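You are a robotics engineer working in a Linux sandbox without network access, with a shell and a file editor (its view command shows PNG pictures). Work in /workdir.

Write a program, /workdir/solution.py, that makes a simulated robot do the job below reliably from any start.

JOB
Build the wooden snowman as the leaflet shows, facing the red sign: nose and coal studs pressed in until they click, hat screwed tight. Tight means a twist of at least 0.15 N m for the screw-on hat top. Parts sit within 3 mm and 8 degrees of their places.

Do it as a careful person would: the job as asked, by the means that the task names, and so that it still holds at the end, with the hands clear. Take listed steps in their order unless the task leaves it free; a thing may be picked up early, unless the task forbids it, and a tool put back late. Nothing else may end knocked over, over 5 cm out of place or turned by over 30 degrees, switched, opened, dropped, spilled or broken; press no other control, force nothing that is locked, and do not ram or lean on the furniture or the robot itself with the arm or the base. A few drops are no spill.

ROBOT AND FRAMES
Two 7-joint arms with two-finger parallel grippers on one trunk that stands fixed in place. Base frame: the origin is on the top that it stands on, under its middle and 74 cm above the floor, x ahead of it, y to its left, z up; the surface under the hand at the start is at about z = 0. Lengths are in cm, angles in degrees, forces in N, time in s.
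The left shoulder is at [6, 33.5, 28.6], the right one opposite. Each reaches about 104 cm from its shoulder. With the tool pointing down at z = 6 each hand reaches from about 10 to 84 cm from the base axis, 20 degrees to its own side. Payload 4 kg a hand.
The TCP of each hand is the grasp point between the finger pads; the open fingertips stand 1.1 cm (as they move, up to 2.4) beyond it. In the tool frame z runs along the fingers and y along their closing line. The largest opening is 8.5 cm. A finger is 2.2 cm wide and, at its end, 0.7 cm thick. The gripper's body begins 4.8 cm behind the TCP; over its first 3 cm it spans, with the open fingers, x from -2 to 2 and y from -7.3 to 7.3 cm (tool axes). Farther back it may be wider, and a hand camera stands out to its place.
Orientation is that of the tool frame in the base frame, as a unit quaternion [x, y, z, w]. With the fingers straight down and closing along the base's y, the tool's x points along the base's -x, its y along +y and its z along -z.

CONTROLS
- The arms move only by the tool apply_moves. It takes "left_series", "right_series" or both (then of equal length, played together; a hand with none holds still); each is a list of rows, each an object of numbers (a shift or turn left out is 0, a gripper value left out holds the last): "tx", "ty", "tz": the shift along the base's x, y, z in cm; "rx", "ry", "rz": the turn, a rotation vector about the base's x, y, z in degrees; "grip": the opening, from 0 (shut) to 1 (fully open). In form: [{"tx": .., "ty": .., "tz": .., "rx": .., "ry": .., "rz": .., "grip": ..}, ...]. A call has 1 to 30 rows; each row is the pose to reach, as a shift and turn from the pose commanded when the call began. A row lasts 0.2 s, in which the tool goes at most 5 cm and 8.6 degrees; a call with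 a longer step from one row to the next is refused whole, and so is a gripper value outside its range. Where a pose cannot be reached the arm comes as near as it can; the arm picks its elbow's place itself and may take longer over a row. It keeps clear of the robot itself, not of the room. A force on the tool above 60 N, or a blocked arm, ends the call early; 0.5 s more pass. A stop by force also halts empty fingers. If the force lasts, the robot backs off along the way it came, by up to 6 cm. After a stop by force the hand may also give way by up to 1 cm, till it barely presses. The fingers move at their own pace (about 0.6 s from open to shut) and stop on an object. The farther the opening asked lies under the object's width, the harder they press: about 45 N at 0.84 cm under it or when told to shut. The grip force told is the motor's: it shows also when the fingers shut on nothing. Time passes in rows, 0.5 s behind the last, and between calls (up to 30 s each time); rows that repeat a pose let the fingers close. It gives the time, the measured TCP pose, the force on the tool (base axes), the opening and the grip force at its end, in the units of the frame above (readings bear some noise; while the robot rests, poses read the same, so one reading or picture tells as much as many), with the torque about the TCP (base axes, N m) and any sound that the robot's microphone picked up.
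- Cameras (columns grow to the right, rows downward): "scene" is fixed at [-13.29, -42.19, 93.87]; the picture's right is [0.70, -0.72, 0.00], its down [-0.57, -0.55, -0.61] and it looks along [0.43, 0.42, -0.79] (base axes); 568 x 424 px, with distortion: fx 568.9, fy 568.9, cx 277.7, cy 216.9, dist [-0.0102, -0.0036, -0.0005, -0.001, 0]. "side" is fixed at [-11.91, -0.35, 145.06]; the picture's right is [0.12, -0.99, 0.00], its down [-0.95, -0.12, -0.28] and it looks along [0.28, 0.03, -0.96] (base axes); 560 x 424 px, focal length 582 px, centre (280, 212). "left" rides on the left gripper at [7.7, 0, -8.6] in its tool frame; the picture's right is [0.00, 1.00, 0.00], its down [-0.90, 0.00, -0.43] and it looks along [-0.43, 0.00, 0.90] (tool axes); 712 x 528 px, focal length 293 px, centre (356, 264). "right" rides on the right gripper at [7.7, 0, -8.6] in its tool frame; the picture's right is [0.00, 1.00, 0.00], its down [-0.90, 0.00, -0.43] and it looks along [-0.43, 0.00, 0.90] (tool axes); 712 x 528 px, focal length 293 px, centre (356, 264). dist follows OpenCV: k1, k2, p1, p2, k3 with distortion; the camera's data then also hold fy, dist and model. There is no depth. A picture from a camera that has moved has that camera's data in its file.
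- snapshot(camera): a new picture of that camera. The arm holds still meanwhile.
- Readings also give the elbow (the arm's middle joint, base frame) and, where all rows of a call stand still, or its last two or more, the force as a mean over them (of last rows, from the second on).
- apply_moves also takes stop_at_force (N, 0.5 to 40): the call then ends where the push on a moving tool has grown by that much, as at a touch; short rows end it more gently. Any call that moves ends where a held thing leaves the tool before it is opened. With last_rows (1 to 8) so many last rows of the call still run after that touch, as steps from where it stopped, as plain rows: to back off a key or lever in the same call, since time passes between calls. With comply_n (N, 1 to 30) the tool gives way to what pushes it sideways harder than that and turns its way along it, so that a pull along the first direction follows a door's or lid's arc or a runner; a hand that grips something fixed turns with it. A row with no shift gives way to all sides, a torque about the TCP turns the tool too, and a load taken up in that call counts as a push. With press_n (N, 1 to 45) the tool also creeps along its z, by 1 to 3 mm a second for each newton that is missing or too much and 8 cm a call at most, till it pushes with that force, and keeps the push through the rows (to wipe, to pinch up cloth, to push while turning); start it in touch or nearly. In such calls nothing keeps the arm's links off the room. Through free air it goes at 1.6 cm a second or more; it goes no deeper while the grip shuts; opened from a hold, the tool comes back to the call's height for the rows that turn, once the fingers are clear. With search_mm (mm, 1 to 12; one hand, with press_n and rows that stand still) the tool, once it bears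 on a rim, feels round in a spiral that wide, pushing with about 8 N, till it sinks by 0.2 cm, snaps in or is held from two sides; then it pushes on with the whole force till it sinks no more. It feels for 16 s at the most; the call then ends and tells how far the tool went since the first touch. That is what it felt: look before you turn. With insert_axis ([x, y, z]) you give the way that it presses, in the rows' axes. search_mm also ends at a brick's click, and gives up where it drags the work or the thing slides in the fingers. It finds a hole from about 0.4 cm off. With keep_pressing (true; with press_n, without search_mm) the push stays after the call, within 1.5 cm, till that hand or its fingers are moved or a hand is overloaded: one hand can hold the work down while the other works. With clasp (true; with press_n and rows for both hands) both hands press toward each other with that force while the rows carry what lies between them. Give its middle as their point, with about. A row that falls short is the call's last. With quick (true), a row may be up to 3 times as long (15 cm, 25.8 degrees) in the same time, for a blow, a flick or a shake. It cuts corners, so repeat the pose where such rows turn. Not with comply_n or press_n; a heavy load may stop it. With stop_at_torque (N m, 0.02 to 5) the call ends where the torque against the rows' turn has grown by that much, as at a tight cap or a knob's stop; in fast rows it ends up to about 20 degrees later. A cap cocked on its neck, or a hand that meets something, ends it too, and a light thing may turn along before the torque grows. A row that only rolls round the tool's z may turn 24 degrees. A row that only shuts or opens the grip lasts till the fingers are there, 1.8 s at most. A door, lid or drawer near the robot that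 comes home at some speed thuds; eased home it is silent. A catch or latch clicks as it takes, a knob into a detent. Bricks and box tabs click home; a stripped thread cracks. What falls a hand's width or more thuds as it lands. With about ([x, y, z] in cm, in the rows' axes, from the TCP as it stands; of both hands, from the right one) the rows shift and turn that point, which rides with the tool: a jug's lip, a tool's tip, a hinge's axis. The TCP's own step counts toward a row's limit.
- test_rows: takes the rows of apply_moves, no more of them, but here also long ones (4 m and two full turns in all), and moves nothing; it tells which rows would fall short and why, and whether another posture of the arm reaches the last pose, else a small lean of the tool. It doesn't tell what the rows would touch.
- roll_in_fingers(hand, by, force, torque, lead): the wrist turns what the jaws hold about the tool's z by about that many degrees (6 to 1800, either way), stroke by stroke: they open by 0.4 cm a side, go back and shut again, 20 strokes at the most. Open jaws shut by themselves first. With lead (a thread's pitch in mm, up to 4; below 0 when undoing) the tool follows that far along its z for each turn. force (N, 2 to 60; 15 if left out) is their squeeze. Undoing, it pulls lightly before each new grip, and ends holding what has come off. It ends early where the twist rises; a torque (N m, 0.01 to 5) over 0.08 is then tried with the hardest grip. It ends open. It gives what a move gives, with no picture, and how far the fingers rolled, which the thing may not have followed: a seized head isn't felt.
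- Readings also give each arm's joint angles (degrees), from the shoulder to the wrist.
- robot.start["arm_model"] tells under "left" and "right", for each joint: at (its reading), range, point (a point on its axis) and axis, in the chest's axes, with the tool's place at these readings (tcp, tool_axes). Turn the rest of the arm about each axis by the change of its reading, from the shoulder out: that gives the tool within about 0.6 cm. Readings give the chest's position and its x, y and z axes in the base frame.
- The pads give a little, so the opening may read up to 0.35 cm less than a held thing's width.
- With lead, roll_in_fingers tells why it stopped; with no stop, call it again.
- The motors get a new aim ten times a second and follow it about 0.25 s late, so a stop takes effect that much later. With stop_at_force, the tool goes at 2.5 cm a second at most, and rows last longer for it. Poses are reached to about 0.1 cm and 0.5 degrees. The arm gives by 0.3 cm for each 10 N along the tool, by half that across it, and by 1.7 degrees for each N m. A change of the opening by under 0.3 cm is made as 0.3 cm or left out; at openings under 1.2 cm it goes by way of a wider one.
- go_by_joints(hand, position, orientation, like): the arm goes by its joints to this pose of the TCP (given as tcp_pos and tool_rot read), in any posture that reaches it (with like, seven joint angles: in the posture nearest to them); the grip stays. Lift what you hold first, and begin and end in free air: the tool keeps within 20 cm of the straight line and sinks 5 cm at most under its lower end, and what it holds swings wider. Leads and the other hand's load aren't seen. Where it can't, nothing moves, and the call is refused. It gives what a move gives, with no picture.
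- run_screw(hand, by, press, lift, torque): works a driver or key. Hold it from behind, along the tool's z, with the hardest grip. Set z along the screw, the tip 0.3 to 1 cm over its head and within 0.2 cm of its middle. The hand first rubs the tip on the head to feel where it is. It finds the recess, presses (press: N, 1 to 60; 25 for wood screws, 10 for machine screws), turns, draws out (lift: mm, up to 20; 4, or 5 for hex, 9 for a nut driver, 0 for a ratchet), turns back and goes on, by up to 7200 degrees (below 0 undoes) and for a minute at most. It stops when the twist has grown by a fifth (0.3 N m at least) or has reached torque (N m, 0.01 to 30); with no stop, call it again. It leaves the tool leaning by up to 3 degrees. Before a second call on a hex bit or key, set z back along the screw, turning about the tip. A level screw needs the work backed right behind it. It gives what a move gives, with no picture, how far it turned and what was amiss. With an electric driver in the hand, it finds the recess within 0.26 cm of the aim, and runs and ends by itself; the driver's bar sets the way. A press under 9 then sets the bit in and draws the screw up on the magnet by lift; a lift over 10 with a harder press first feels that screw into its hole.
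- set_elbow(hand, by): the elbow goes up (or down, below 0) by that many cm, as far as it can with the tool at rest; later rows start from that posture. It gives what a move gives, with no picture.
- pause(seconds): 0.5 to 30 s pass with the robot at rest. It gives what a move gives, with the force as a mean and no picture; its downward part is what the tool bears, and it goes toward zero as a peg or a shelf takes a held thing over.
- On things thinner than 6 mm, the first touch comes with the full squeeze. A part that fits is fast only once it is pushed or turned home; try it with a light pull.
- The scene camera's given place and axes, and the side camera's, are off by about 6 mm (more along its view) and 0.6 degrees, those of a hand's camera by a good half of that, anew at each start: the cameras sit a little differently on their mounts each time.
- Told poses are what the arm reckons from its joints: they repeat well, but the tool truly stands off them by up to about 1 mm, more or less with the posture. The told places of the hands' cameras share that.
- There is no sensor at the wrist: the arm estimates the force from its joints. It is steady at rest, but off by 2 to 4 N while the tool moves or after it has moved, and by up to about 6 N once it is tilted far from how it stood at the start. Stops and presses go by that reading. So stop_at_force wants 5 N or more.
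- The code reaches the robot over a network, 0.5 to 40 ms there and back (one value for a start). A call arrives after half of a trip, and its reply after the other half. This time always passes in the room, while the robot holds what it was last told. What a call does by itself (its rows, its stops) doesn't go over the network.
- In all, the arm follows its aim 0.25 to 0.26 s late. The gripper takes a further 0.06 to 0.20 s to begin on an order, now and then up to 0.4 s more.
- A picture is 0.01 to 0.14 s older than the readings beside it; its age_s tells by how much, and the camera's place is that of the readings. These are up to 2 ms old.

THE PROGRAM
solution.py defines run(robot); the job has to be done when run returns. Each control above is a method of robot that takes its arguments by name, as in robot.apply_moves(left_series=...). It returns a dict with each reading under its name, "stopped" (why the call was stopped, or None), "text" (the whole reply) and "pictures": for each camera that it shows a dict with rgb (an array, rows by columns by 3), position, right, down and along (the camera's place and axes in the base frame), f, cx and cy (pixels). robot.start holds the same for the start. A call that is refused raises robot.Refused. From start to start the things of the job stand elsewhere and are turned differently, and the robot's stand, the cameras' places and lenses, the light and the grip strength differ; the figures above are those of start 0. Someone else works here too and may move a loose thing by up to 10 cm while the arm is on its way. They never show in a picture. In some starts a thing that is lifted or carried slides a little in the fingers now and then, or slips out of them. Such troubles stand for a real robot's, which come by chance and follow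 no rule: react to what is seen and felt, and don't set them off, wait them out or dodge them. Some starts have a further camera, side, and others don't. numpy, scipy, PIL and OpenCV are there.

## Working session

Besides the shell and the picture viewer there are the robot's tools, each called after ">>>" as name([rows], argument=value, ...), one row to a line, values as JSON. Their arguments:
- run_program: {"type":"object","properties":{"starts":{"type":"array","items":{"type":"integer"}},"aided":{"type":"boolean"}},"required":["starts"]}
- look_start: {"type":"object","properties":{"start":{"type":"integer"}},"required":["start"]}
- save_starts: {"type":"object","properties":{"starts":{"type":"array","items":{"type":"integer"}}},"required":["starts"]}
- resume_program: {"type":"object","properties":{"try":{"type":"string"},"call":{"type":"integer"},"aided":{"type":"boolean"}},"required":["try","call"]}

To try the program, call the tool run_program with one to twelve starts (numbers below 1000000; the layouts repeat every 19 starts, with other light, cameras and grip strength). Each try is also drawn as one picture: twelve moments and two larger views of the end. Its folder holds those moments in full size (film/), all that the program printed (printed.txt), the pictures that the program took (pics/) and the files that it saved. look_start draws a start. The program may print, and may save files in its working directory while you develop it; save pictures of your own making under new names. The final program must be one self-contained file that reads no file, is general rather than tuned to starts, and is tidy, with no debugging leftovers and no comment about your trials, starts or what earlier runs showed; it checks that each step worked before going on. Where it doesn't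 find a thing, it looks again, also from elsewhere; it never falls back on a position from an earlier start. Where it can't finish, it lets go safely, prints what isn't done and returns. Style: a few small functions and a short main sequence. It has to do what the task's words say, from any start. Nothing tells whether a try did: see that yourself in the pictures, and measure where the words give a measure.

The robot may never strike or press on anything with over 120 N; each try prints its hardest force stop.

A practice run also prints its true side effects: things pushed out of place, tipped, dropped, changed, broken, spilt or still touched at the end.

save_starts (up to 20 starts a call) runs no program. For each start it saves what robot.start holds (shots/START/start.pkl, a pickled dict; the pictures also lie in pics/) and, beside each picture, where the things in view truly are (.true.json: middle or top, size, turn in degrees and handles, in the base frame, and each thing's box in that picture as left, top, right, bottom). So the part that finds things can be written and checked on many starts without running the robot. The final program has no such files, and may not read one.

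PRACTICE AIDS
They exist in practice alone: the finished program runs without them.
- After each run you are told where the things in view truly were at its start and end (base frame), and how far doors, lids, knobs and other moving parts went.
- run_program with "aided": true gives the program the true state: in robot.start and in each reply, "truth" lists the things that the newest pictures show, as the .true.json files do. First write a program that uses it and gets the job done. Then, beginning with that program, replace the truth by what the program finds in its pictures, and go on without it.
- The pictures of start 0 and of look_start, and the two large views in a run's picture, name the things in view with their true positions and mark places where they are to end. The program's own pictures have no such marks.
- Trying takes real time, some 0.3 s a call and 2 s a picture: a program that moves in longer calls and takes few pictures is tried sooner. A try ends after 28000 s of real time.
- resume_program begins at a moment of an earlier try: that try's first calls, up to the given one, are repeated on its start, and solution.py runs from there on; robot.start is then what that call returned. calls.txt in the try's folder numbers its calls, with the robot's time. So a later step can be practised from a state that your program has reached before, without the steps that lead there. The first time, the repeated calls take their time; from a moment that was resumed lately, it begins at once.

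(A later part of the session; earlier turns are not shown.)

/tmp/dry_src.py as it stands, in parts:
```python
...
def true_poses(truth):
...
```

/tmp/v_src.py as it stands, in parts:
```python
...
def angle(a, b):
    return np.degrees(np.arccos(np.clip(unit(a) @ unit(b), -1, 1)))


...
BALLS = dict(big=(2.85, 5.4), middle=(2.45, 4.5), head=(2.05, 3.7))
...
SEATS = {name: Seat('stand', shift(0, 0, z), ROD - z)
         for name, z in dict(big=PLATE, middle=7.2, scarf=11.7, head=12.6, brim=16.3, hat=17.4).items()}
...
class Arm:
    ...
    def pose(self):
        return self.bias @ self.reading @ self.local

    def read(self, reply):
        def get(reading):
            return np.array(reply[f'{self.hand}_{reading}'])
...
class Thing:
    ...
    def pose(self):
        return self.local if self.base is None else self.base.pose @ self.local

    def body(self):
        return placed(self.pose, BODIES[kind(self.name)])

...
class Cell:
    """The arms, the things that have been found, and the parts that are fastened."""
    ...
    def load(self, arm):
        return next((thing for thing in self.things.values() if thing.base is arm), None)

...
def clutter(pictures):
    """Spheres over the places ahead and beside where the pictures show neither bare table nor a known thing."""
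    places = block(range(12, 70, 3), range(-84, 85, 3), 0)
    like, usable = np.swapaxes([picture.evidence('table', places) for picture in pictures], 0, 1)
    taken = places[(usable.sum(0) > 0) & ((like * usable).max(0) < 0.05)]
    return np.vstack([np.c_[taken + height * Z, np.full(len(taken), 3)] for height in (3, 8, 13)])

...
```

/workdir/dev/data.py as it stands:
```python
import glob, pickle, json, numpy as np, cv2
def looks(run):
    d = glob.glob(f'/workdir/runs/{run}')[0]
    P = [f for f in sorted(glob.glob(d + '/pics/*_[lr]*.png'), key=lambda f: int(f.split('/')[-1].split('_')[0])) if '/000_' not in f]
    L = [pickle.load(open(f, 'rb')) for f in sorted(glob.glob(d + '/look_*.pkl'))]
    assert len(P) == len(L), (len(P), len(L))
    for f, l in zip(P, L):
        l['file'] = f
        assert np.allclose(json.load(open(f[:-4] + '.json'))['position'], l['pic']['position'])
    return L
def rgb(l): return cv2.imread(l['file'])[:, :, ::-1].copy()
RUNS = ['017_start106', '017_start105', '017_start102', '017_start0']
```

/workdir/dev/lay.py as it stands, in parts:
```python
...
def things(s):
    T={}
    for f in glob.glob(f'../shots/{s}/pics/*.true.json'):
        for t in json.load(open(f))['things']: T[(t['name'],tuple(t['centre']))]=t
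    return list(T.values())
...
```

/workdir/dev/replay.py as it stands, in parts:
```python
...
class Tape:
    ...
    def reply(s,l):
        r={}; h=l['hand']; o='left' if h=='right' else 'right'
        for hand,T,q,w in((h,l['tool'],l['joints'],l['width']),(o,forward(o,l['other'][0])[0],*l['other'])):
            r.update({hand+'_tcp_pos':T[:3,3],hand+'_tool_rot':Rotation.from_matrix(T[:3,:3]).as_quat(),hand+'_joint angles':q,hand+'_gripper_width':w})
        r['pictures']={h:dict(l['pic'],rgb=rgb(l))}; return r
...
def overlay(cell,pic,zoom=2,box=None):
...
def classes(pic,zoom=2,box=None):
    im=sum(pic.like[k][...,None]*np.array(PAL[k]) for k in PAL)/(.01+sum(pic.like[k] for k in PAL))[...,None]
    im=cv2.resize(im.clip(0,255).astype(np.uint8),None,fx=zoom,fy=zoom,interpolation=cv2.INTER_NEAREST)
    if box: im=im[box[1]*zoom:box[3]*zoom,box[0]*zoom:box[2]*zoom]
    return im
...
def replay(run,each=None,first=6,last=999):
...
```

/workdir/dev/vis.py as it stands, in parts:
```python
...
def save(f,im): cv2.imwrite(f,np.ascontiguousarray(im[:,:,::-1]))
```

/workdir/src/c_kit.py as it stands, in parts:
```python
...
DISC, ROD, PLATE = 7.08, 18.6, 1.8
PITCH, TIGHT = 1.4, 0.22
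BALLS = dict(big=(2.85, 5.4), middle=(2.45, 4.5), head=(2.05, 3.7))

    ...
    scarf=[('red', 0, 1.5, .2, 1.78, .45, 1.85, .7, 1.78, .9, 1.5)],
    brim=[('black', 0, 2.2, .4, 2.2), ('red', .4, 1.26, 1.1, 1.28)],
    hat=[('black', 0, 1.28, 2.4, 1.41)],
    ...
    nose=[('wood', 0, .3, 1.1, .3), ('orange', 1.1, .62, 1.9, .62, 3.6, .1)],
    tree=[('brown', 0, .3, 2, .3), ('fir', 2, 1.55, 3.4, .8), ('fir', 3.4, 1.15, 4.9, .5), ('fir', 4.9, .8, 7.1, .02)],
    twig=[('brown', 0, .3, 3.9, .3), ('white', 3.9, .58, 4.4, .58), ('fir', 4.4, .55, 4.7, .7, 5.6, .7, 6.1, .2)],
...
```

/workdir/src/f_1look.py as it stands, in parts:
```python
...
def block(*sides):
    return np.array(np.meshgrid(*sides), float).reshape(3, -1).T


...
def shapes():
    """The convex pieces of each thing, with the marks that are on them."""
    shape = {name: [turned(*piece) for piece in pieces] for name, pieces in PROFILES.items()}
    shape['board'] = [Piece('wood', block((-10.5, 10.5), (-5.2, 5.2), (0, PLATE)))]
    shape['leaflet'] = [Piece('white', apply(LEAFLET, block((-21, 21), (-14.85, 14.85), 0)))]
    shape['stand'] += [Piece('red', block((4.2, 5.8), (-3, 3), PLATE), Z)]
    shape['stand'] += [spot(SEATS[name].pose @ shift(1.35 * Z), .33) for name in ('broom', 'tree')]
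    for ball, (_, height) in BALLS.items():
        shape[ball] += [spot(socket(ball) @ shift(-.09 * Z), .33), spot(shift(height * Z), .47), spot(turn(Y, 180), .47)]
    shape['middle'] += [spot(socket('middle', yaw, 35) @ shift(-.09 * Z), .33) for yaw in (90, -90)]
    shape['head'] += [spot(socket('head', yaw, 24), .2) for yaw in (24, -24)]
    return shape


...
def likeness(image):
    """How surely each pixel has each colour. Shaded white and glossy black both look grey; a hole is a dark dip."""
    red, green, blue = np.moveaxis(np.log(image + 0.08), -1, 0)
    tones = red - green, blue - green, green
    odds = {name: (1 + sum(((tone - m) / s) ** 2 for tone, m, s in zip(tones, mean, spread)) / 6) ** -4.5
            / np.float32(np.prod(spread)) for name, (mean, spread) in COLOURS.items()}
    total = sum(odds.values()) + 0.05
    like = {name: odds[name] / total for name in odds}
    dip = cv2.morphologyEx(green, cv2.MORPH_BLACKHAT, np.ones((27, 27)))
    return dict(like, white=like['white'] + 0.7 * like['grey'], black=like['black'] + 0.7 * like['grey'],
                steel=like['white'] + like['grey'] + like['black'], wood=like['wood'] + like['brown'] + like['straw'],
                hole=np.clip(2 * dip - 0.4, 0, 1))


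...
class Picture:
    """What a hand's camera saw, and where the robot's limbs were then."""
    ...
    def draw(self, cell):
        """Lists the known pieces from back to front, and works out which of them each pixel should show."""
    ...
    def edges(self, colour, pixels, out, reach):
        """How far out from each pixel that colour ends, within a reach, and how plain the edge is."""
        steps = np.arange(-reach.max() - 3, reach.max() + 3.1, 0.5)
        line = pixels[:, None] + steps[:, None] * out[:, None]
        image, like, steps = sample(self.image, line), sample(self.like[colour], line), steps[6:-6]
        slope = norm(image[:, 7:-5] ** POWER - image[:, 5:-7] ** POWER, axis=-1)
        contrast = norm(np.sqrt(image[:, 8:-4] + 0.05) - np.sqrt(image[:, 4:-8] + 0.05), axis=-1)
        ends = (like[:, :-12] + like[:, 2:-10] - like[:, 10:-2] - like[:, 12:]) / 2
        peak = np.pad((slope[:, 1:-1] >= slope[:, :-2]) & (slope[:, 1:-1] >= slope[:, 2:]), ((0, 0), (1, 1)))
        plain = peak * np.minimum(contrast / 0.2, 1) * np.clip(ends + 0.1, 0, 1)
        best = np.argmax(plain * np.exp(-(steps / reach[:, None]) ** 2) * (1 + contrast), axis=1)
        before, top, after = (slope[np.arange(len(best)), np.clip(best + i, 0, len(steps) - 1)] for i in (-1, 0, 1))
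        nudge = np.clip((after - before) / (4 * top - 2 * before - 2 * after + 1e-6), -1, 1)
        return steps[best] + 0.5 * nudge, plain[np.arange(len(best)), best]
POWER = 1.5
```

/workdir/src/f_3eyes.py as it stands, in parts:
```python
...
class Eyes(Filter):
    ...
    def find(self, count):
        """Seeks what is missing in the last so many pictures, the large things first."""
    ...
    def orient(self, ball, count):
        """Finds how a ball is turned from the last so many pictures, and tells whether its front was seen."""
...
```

```bash
cd /workdir/dev; export OMP_NUM_THREADS=1; python - <<'E'
p='/workdir/src/f_1look.py'; s=open(p).read()
s=s.replace("** POWER","** 2").replace("POWER = 1.5\n","").replace("block((4.2, 5.8), (-3, 3), PLATE)","block((4.16, 5.84), (-3.04, 3.04), PLATE)")
open(p,'w').write(s)
p='/workdir/src/c_kit.py'; s=open(p).read()
s=s.replace("big=(2.85, 5.4), middle=(2.45, 4.5), head=(2.05, 3.7)","big=(2.87, 5.4), middle=(2.48, 4.5), head=(2.08, 3.7)").replace("0, 2.2, .4, 2.2)","0, 2.25, .4, 2.25)").replace("('fir', 2, 1.55,","('fir', 2, 1.58,")
open(p,'w').write(s)
E
cat > pres.py <<'E'
import pickle,numpy as np,sys
np.set_printoptions(precision=2,suppress=True,linewidth=200)
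St,G=pickle.load(open('/tmp/SG%s.pkl'%sys.argv[1],'rb'))
K=sorted({(s[2].rstrip('12'),s[3]) for s in St})
for k in K:
    S=[s for s in St if (s[2].rstrip('12'),s[3])==k and s[4]>40 and s[1]>5]
    if not S: continue
    own=np.array([s[5] for s in S]); bare=np.array([s[6] for s in S]); m=np.array([s[8] for s in S if s[7]>15] or [9]); d=np.array([s[10] for s in S]); y=np.array([s[11] for s in S])
    print(k,len(S),'own',np.percentile(own,[0,10,50]),'bare',np.percentile(bare,[90,100]),'match',np.percentile(m,[0,10,50]),'err',np.percentile(abs(d),90,axis=0),'max %.2f'%abs(d).max(),('yaw',np.percentile(abs(y),[50,90,100])) if k[0] in('big','middle','head','stand') else '')
print([(s[0][-3:],s[1],s[2],s[3],int(s[4]),'%.2f %.2f'%s[5:7],s[7],'%.2f'%s[8]) for s in St if s[4]>40 and (s[5]<.35 or s[6]>.6 or s[7]>15 and s[8]<.3)])
E
python pres.py 2
```

```text
('big', 'free') 14 own [0.54 0.82 0.95] bare [0.15 0.38] match [0.43 0.55 0.98] err [0.16 0.09 0.  ] max 0.17 ('yaw', array([0.96, 1.14, 1.22]))
('big', 'held') 6 own [0.68 0.69 0.83] bare [0.04 0.04] match [0.18 0.23 0.32] err [0.11 0.24 0.25] max 0.28 ('yaw', array([0.9 , 1.87, 2.09]))
('big', 'seat') 128 own [0.09 0.65 0.87] bare [0.01 0.05] match [0.   0.42 0.84] err [0.21 0.15 0.06] max 0.39 ('yaw', array([0.88, 1.87, 3.99]))
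('board', 'free') 89 own [0.37 0.88 0.94] bare [0.06 0.21] match [0.4  0.77 0.99] err [0.08 0.1  0.  ] max 0.12 
('brim', 'free') 28 own [0.66 0.7  0.77] bare [0.16 0.18] match [0.71 0.83 0.92] err [0.15 0.08 0.05] max 0.15 
('brim', 'held') 6 own [0.84 0.85 0.86] bare [0.02 0.02] match [0.94 0.94 0.95] err [0.25 0.18 0.33] max 0.34 
('brim', 'seat') 54 own [0.67 0.76 0.84] bare [0.03 0.11] match [0.41 0.67 0.83] err [0.23 0.13 0.07] max 0.27 
('broom', 'free') 24 own [0.47 0.54 0.73] bare [0.03 0.07] match [0.54 0.83 0.92] err [0.12 0.16 0.  ] max 0.17 
('broom', 'held') 6 own [0.61 0.62 0.66] bare [0. 0.] match [0.53 0.58 0.82] err [0.14 0.35 0.27] max 0.36 
('broom', 'seat') 15 own [0.67 0.74 0.79] bare [0.02 0.03] match [0.72 0.76 0.8 ] err [0.17 0.17 0.1 ] max 0.29 
('hat', 'free') 39 own [0.31 0.5  0.68] bare [0.21 0.23] match [0.85 0.96 1.  ] err [0.08 0.06 0.  ] max 0.13 
('hat', 'held') 6 own [0.92 0.93 0.93] bare [0.05 0.05] match [0.92 0.96 1.  ] err [0.1  0.1  0.22] max 0.23 
('hat', 'seat') 46 own [0.72 0.75 0.84] bare [0.05 0.07] match [0.   0.49 0.98] err [0.22 0.13 0.14] max 0.30 
('head', 'free') 39 own [0.6  0.78 0.93] bare [0.16 0.34] match [0.15 0.59 0.89] err [0.13 0.09 0.05] max 0.16 ('yaw', array([0.15, 0.51, 0.67]))
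('head', 'held') 6 own [0.79 0.8  0.83] bare [0.01 0.01] match [0.43 0.43 0.8 ] err [0.15 0.23 0.33] max 0.34 ('yaw', array([1.12, 3.76, 4.42]))
('head', 'seat') 71 own [0.16 0.62 0.8 ] bare [0.03 0.13] match [0.19 0.45 0.8 ] err [0.26 0.13 0.06] max 0.30 ('yaw', array([0.82, 2.17, 5.45]))
('middle', 'free') 24 own [0.27 0.76 0.86] bare [0.2  0.59] match [0.03 0.61 0.82] err [0.14 0.1  0.05] max 0.16 ('yaw', array([0.69, 0.85, 0.94]))
('middle', 'held') 6 own [0.78 0.8  0.84] bare [0.04 0.05] match [0.62 0.64 0.72] err [0.18 0.13 0.12] max 0.19 ('yaw', array([0.97, 1.89, 2.01]))
('middle', 'seat') 99 own [0.57 0.82 0.94] bare [0.01 0.06] match [0.42 0.7  0.95] err [0.22 0.13 0.11] max 0.28 ('yaw', array([0.75, 1.46, 6.16]))
('nose', 'free') 39 own [0.24 0.44 0.55] bare [0.06 0.08] match [0.61 0.65 0.78] err [0.17 0.19 0.08] max 0.21 
('nose', 'held') 6 own [0.11 0.14 0.2 ] bare [0. 0.] match [0.23 0.27 0.54] err [0.08 0.25 0.17] max 0.25 
('nose', 'seat') 29 own [0.4  0.56 0.74] bare [0.03 0.06] match [0.06 0.69 0.94] err [0.23 0.15 0.13] max 0.30 
('scarf', 'free') 21 own [0.63 0.72 0.84] bare [0.03 0.06] match [0.48 0.81 0.91] err [0.12 0.11 0.05] max 0.14 
('scarf', 'held') 6 own [0.85 0.86 0.86] bare [0.02 0.02] match [0.81 0.81 0.83] err [0.15 0.13 0.21] max 0.23 
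('scarf', 'seat') 76 own [0.02 0.49 0.72] bare [0. 0.] match [0.39 0.64 0.83] err [0.24 0.12 0.06] max 0.29 
('stand', 'free') 157 own [0.88 0.93 0.96] bare [0.01 0.02] match [0.41 0.75 0.95] err [0.17 0.15 0.02] max 0.30 ('yaw', array([0.23, 0.58, 2.08]))
('stud', 'free') 92 own [0.22 0.47 0.58] bare [0.34 0.46] match [0.27 0.79 0.9 ] err [0.08 0.04 0.04] max 0.17 
('stud', 'held') 12 own [0.74 0.75 0.81] bare [0.03 0.03] match [0.42 0.55 0.9 ] err [0.45 0.37 0.2 ] max 0.46 
('stud', 'seat') 90 own [0.19 0.42 0.59] bare [0.22 0.29] match [0.48 0.59 0.75] err [0.15 0.2  0.09] max 0.28 
('tree', 'free') 50 own [0.45 0.76 0.93] bare [0.1  0.17] match [0.18 0.61 0.83] err [0.12 0.09 0.05] max 1.15 
('tree', 'held') 6 own [0.27 0.28 0.55] bare [0.34 0.35] match [0.08 0.12 0.39] err [0.47 0.18 0.52] max 0.57 
('tree', 'seat') 15 own [0.33 0.34 0.56] bare [0.16 0.16] match [0.08 0.11 0.17] err [0.56 0.64 0.17] max 0.66 
('twig', 'free') 113 own [0.49 0.65 0.72] bare [0.11 0.16] match [0.47 0.77 0.95] err [0.11 0.11 0.05] max 0.14 
('twig', 'held') 12 own [0.4  0.41 0.51] bare [0.06 0.06] match [0.52 0.54 0.65] err [0.16 0.15 0.11] max 0.30 
('twig', 'seat') 8 own [0.58 0.6  0.66] bare [0.37 0.37] match [0.79 0.8  0.83] err [0.13 0.11 0.05] max 0.15 
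[('106', 14, 'big', 'held', 18010, '0.71 0.00', 106, '0.18'), ('106', 17, 'hat', 'free', 268, '0.31 0.08', 14, '0.43'), ('106', 18, 'stud1', 'free', 60, '0.22 0.44', 17, '0.59'), ('106', 18, 'nose', 'free', 117, '0.24 0.07', 17, '0.71'), ('106', 19, 'stud1', 'free', 62, '0.23 0.46', 16, '0.62'), ('106', 19, 'nose', 'free', 117, '0.27 0.08', 18, '0.61'), ('106', 54, 'big', 'seat', 304, '0.25 0.05', 18, '0.28'), ('106', 59, 'big', 'seat', 1261, '0.09 0.00', 24, '0.00'), ('106', 59, 'nose', 'held', 1307, '0.21 0.00', 33, '0.55'), ('106', 60, 'big', 'seat', 3543, '0.40 0.00', 33, '0.09'), ('106', 60, 'nose', 'held', 1308, '0.20 0.00', 38, '0.53'), ('106', 61, 'nose', 'held', 1308, '0.11 0.00', 39, '0.23'), ('106', 62, 'big', 'seat', 1253, '0.10 0.00', 25, '0.00'), ('106', 66, 'scarf', 'seat', 156, '0.03 0.00', 15, '0.13'), ('106', 67, 'scarf', 'seat', 225, '0.12 0.00', 18, '0.39'), ('106', 67, 'hat', 'seat', 52444, '0.75 0.03', 17, '0.29'), ('106', 69, 'scarf', 'seat', 121, '0.02 0.00', 12, '0.00'), ('106', 76, 'nose', 'seat', 290, '0.49 0.00', 20, '0.25'), ('106', 77, 'head', 'seat', 288, '0.16 0.08', 13, '0.15'), ('106', 77, 'nose', 'seat', 259, '0.47 0.00', 16, '0.06'), ('106', 79, 'head', 'seat', 1874, '0.75 0.03', 26, '0.19'), ('106', 80, 'big', 'seat', 640, '0.23 0.00', 17, '0.00'), ('105', 17, 'big', 'held', 16028, '0.83 0.04', 77, '0.29'), ('105', 19, 'big', 'held', 17060, '0.68 0.00', 92, '0.29'), ('105', 19, 'middle', 'free', 1343, '0.27 0.59', 30, '0.03'), ('105', 22, 'head', 'free', 8568, '0.88 0.05', 20, '0.15'), ('105', 61, 'stud2', 'free', 561, '0.65 0.18', 37, '0.27'), ('105', 62, 'head', 'seat', 17759, '0.82 0.00', 121, '0.30'), ('105', 62, 'hat', 'seat', 5656, '0.92 0.00', 34, '0.00'), ('105', 63, 'head', 'seat', 15517, '0.80 0.00', 121, '0.29'), ('105', 63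, 'hat', 'seat', 6934, '0.93 0.00', 47, '0.15'), ('105', 64, 'head', 'seat', 12268, '0.79 0.00', 108, '0.28'), ('105', 65, 'hat', 'seat', 6156, '0.92 0.00', 35, '0.17'), ('105', 69, 'big', 'seat', 644, '0.15 0.00', 26, '0.00'), ('105', 69, 'stud1', 'seat', 135, '0.19 0.00', 8, '0.62'), ('105', 69, 'nose', 'held', 1365, '0.26 0.00', 33, '0.55'), ('105', 70, 'big', 'seat', 1680, '0.38 0.00', 31, '0.00'), ('105', 70, 'nose', 'held', 1367, '0.26 0.00', 40, '0.60'), ('105', 71, 'nose', 'held', 1373, '0.16 0.00', 39, '0.31'), ('105', 78, 'big', 'seat', 574, '0.17 0.00', 20, '0.15'), ('105', 78, 'stud1', 'seat', 116, '0.24 0.00', 9, '0.56'), ('105', 87, 'tree', 'free', 2117, '0.53 0.05', 67, '0.18'), ('105', 88, 'big', 'seat', 943, '0.14 0.01', 17, '0.18'), ('105', 88, 'tree', 'held', 6067, '0.29 0.32', 110, '0.08'), ('105', 89, 'big', 'seat', 852, '0.14 0.04', 13, '0.31'), ('105', 89, 'tree', 'held', 5847, '0.29 0.35', 104, '0.17'), ('105', 90, 'tree', 'held', 5839, '0.27 0.19', 102, '0.16'), ('105', 92, 'tree', 'seat', 983, '0.58 0.16', 20, '0.15'), ('105', 93, 'tree', 'seat', 151, '0.33 0.01', 7, '0.00'), ('105', 94, 'tree', 'seat', 159, '0.34 0.01', 8, '0.12'), ('105', 98, 'tree', 'seat', 1740, '0.55 0.15', 56, '0.18'), ('105', 99, 'tree', 'seat', 1939, '0.55 0.14', 59, '0.17'), ('105', 100, 'tree', 'seat', 2424, '0.56 0.12', 60, '0.08'), ('105', 101, 'tree', 'seat', 1775, '0.53 0.16', 56, '0.12')]
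```

```bash
cd /workdir/dev; export OMP_NUM_THREADS=1; cat > show.py <<'E'
from replay import *
show=list(map(int,sys.argv[3:])); ims=[]
def each(i,l,cell,pic,err):
    if any(t.base in cell.arms for t in cell.things.values()) and i>6:
        for n,t in cell.things.items():
            if t.base in cell.arms and n in err and n in SEATS and SEATS[n].base in err: print(i,n,err[n][0]-err[SEATS[n].base][0],'st',err.get('stand',[0])[0],end=' | ')
    if i in show: b=(206,90,506,390); ims.append(np.vstack([overlay(cell,pic,2,b)[:,40:-40],classes(pic,1,(96,90,616,390))]))
replay(sys.argv[1],each,last=max(show)+1); print()
vis.save(sys.argv[2],np.hstack(ims))
E
python show.py 017_start106 /tmp/a.png 14 46 59 60 > /tmp/a.txt & python show.py 017_start105 /tmp/b.png 17 19 57 62; wait; cat /tmp/a.txt; python -c "
import cv2,numpy as np; cv2.imwrite('m.png',np.vstack([cv2.imread('/tmp/a.png'),cv2.imread('/tmp/b.png')]))"
```

```text
17 big [ 0.03 -0.06 -0.22] st [-0.01  0.08  0.02] | 18 big [ 0.09 -0.   -0.28] st [-0.05  0.07  0.02] | 19 big [ 0.06  0.11 -0.06] st [-0.09 -0.13  0.02] | 23 middle [ 0.16 -0.03 -0.1 ] st [ 0.01 -0.07  0.02] | 24 middle [ 0.14 -0.04 -0.12] st [ 0.02 -0.07  0.02] | 25 middle [-0.03 -0.03 -0.02] st [ 0.11 -0.12  0.02] | 28 scarf [-0.02  0.07  0.04] st [ 0.03 -0.    0.02] | 29 scarf [0.03 0.07 0.17] st [0.03 0.01 0.02] | 30 scarf [0.   0.02 0.22] st [ 0.02 -0.    0.02] | 34 head [-0.03  0.01 -0.16] st [ 0.11 -0.08  0.02] | 35 head [-0.08  0.02 -0.04] st [ 0.11 -0.09  0.02] | 36 head [-0.06 -0.   -0.08] st [0.1  0.02 0.02] | 39 brim [0.1  0.03 0.15] st [ 0.12 -0.04  0.02] | 40 brim [0.01 0.07 0.18] st [ 0.12 -0.04  0.02] | 41 brim [0.11 0.04 0.13] st [ 0.09 -0.08  0.02] | 44 hat [ 0.02 -0.   -0.17] st [ 0.09 -0.03  0.02] | 45 hat [-0.04 -0.03 -0.17] st [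 0.09 -0.04  0.02] | 46 hat [-0.03 -0.03 -0.15] st [0.03 0.   0.02] | 53 stud1 [ 0.23  0.1  -0.19] st [-0.   -0.    0.02] | 54 stud1 [ 0.37  0.15 -0.27] st [ 0.02 -0.01  0.02] | 62 stud2 [-0.07  0.16 -0.08] st [-0.28 -0.    0.02] | 
12 big [ 0.1  -0.14 -0.07] st [-0.02 -0.03  0.02] | 13 big [ 0.03 -0.12 -0.08] st [-0.02 -0.07  0.02] | 14 big [-0.04  0.01 -0.15] st [ 0.1  -0.04  0.02] | 18 middle [ 0.03 -0.04 -0.11] st [-0.11 -0.09  0.02] | 19 middle [ 0.05 -0.   -0.03] st [-0.12 -0.13  0.02] | 20 middle [-0.   -0.09 -0.09] st [-0.05 -0.05  0.02] | 23 scarf [0.15 0.01 0.01] st [-0.01  0.01  0.02] | 24 scarf [0.14 0.11 0.08] st [ 0.01 -0.01  0.02] | 25 scarf [0.15 0.13 0.18] st [0.01 0.03 0.02] | 29 head [ 0.18 -0.17 -0.39] st [-0.1  -0.02  0.02] | 30 head [ 0.13 -0.3  -0.42] st [-0.04 -0.04  0.02] | 31 head [ 0.11 -0.18 -0.23] st [-0.1  -0.01  0.02] | 34 brim [ 0.02 -0.02 -0.05] st [-0.09 -0.11  0.02] | 35 brim [ 0.06 -0.    0.01] st [-0.1  -0.13  0.02] | 36 brim [ 0.01 -0.04 -0.03] st [-0.05 -0.04  0.02] | 39 hat [-0.06  0.03 -0.22] st [-0.01 -0.09  0.02] | 40 hat [-0.09 -0.   -0.24] st [-0.   -0.09  0.02] | 41 hat [-0.03 -0.03 -0.16] st [-0.05 -0.05  0.02] | 45 stud1 [ 0.08  0.   -0.06] st [-0.01  0.21  0.02] | 46 stud1 [ 0.27  0.17 -0.22] st [-0.11  0.12  0.02] | 52 stud2 [ 0.32  0.15 -0.16] st [0.02 0.1  0.02] | 53 stud2 [ 0.36  0.17 -0.16] st [-0.01  0.15  0.02] | 59 nose [ 0.13 -0.14 -0.19] st [-0.2  -0.01  0.02] | 60 nose [ 0.09 -0.16 -0.19] st [-0.18 -0.03  0.02] | 
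```

View /workdir/dev/m.png

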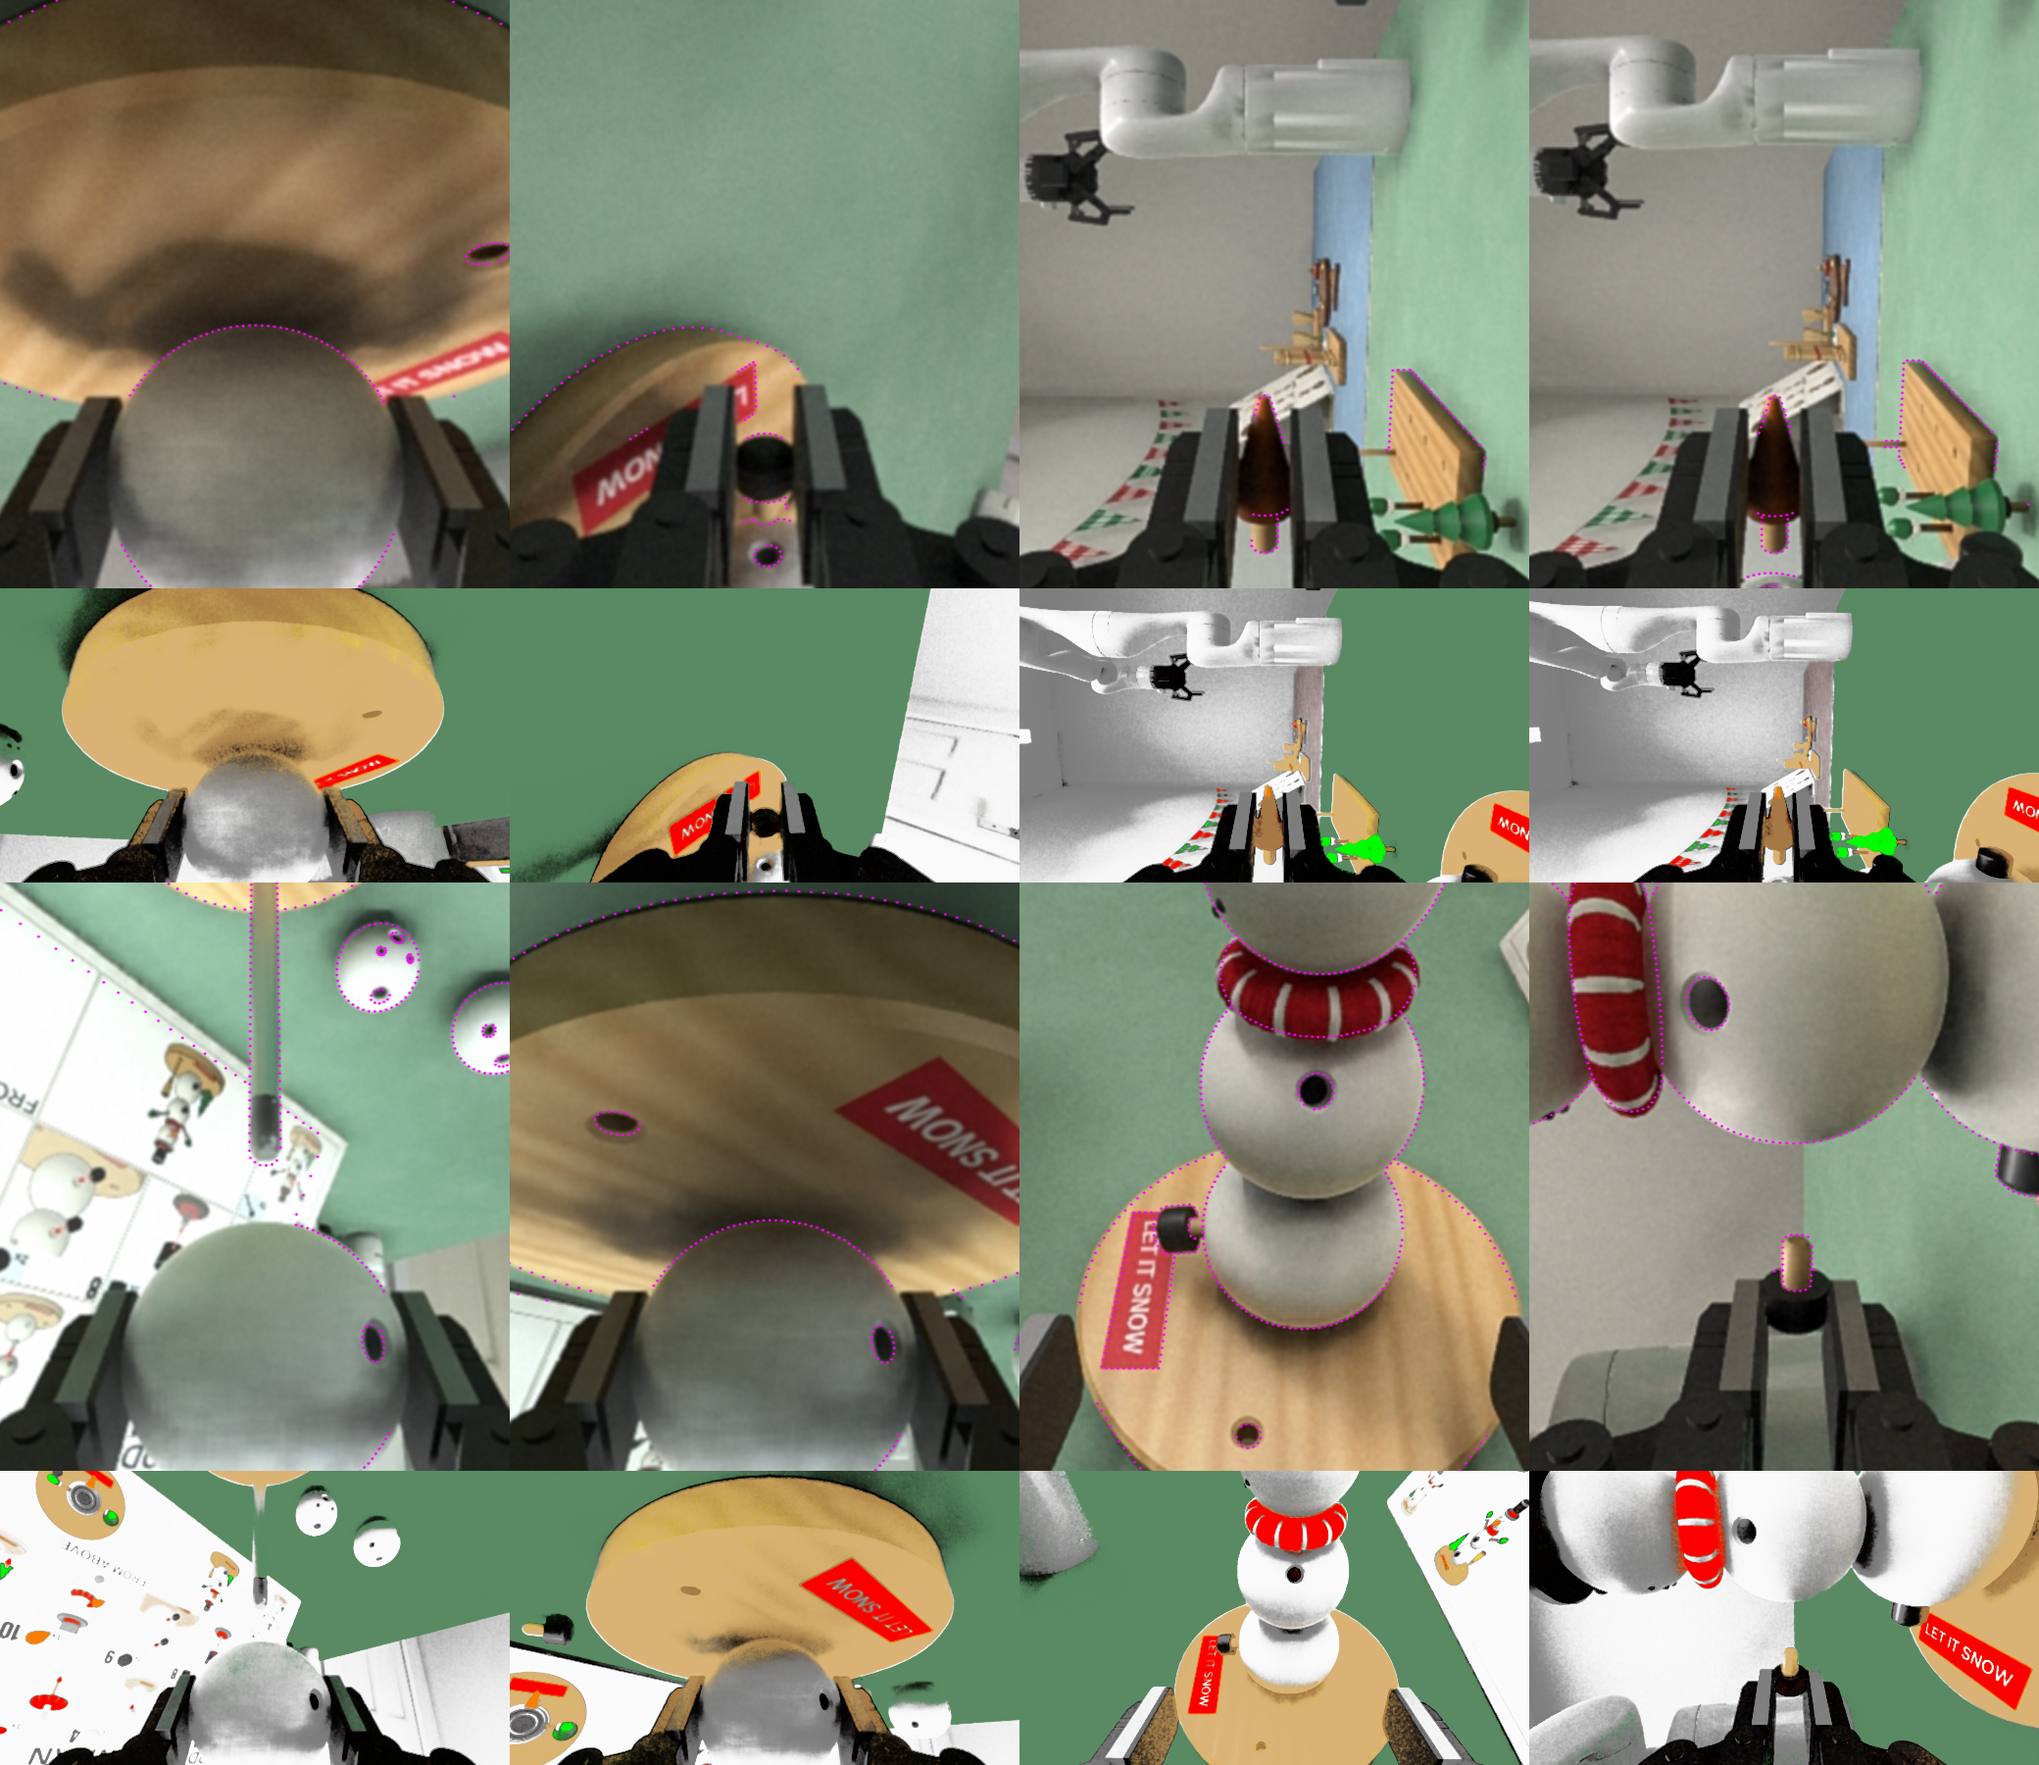

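```bash
cd /workdir/dev; export OMP_NUM_THREADS=1; sed -i "s/                hole=np.clip(2 \* dip/                orange=like['orange'] + like['brown'], hole=np.clip(2 * dip/" ../src/f_1look.py; cat > t.py <<'E'
import replay as R
from replay import *
R.log=lambda *a: print(*a,end=' ') if 'locate' not in a[0] else 0
ims=[]
for run in [RUNS[int(k)] for k in sys.argv[2:]]:
    tape=Tape(run); cell=Cell(tape); e=cell.eyes; arms={a.hand:a for a in cell.arms}
    def pic(i):
        tape.i=i; l=tape.L[i]
        for a in cell.arms: a.read(tape.reply(l))
        arm=arms[l['hand']]; return Picture(cell,arm,e.lenses[arm])
    e.pictures=[pic(i) for i in range(6)]; e.find(6)
    for p in e.pictures: p.draw(cell)
    C=clutter(e.pictures); im=np.full((560,330,3),255,np.uint8); f=lambda p:(int(p[0]*3+40),int(280-p[1]*3))
    for x in range(0,91,10): cv2.line(im,f((x,-90)),f((x,90)),(200,200,200))
    for y in range(-80,81,20): cv2.line(im,f((0,y)),f((90,y)),(200,200,200))
    for t in cell.things.values():
        for s in t.body(): cv2.circle(im,f(s),int(s[3]*3),(0,0,255))
    for s in C: cv2.circle(im,f(s),3,(255,0,0),-1)
    ims.append(im)
    for n in BALLS:
        T=[T for l in tape.L[:6] for m,T,tr in true_poses(l['truth']) if m==n][0]; t=time.time()
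        print(run,n,e.orient(cell.things[n],6),'err %.0f tilt %.0f'%(angle(T[:3,0],cell.things[n].pose[:3,0]),angle(Z,cell.things[n].pose[:3,2])),'%.1fs'%(time.time()-t))
vis.save(sys.argv[1],np.hstack(ims))
E
python t.py /tmp/a.png 0 1 > /tmp/a.txt 2>&1 & python t.py /tmp/b.png 2 3; wait; cat /tmp/a.txt; python -c "
import cv2,numpy as np; cv2.imwrite('m.png',np.hstack([cv2.imread('/tmp/a.png'),cv2.imread('/tmp/b.png')]))"
```

```text
   orient big -0.0 -0.0 -0.0    front [0.] [0.] 017_start102 big False err 174 tilt 0 4.5s
   orient middle -0.0 0.2 0.3    front [0.] [0.] 017_start102 middle False err 97 tilt 79 7.8s
   orient head -0.0 0.5 0.7    front [0.] [0.] 017_start102 head False err 93 tilt 87 6.8s
   orient big -0.0 -0.0 0.5    front [0.] [0.] 017_start0 big False err 92 tilt 89 4.7s
   orient middle 0.5 -0.0 0.8    front [0.] [0.] 017_start0 middle False err 5 tilt 0 7.8s
   orient head 0.2 0.6 0.6    front [0.] [0.] 017_start0 head False err 92 tilt 89 7.6s
   orient big -0.0 -0.0 -0.0    front [0.] [0.] 017_start106 big False err 178 tilt 0 4.6s
   orient middle -0.0 -0.0 0.3    front [0.] [0.] 017_start106 middle False err 3 tilt 0 7.4s
   orient head 0.7 0.6 0.7    front [27.61] [0.37] 017_start106 head True err 1 tilt 0 7.3s
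   orient big -0.0 -0.0 -0.0    front [0.] [0.] 017_start105 big False err 180 tilt 0 4.8s
   orient middle -0.0 -0.0 -0.0    front [0.] [0.] 017_start105 middle False err 0 tilt 0 7.2s
   orient head 1.2 -0.0 1.2    front [15.52] [0.21] 017_start105 head False err 5 tilt 0 7.7s
```

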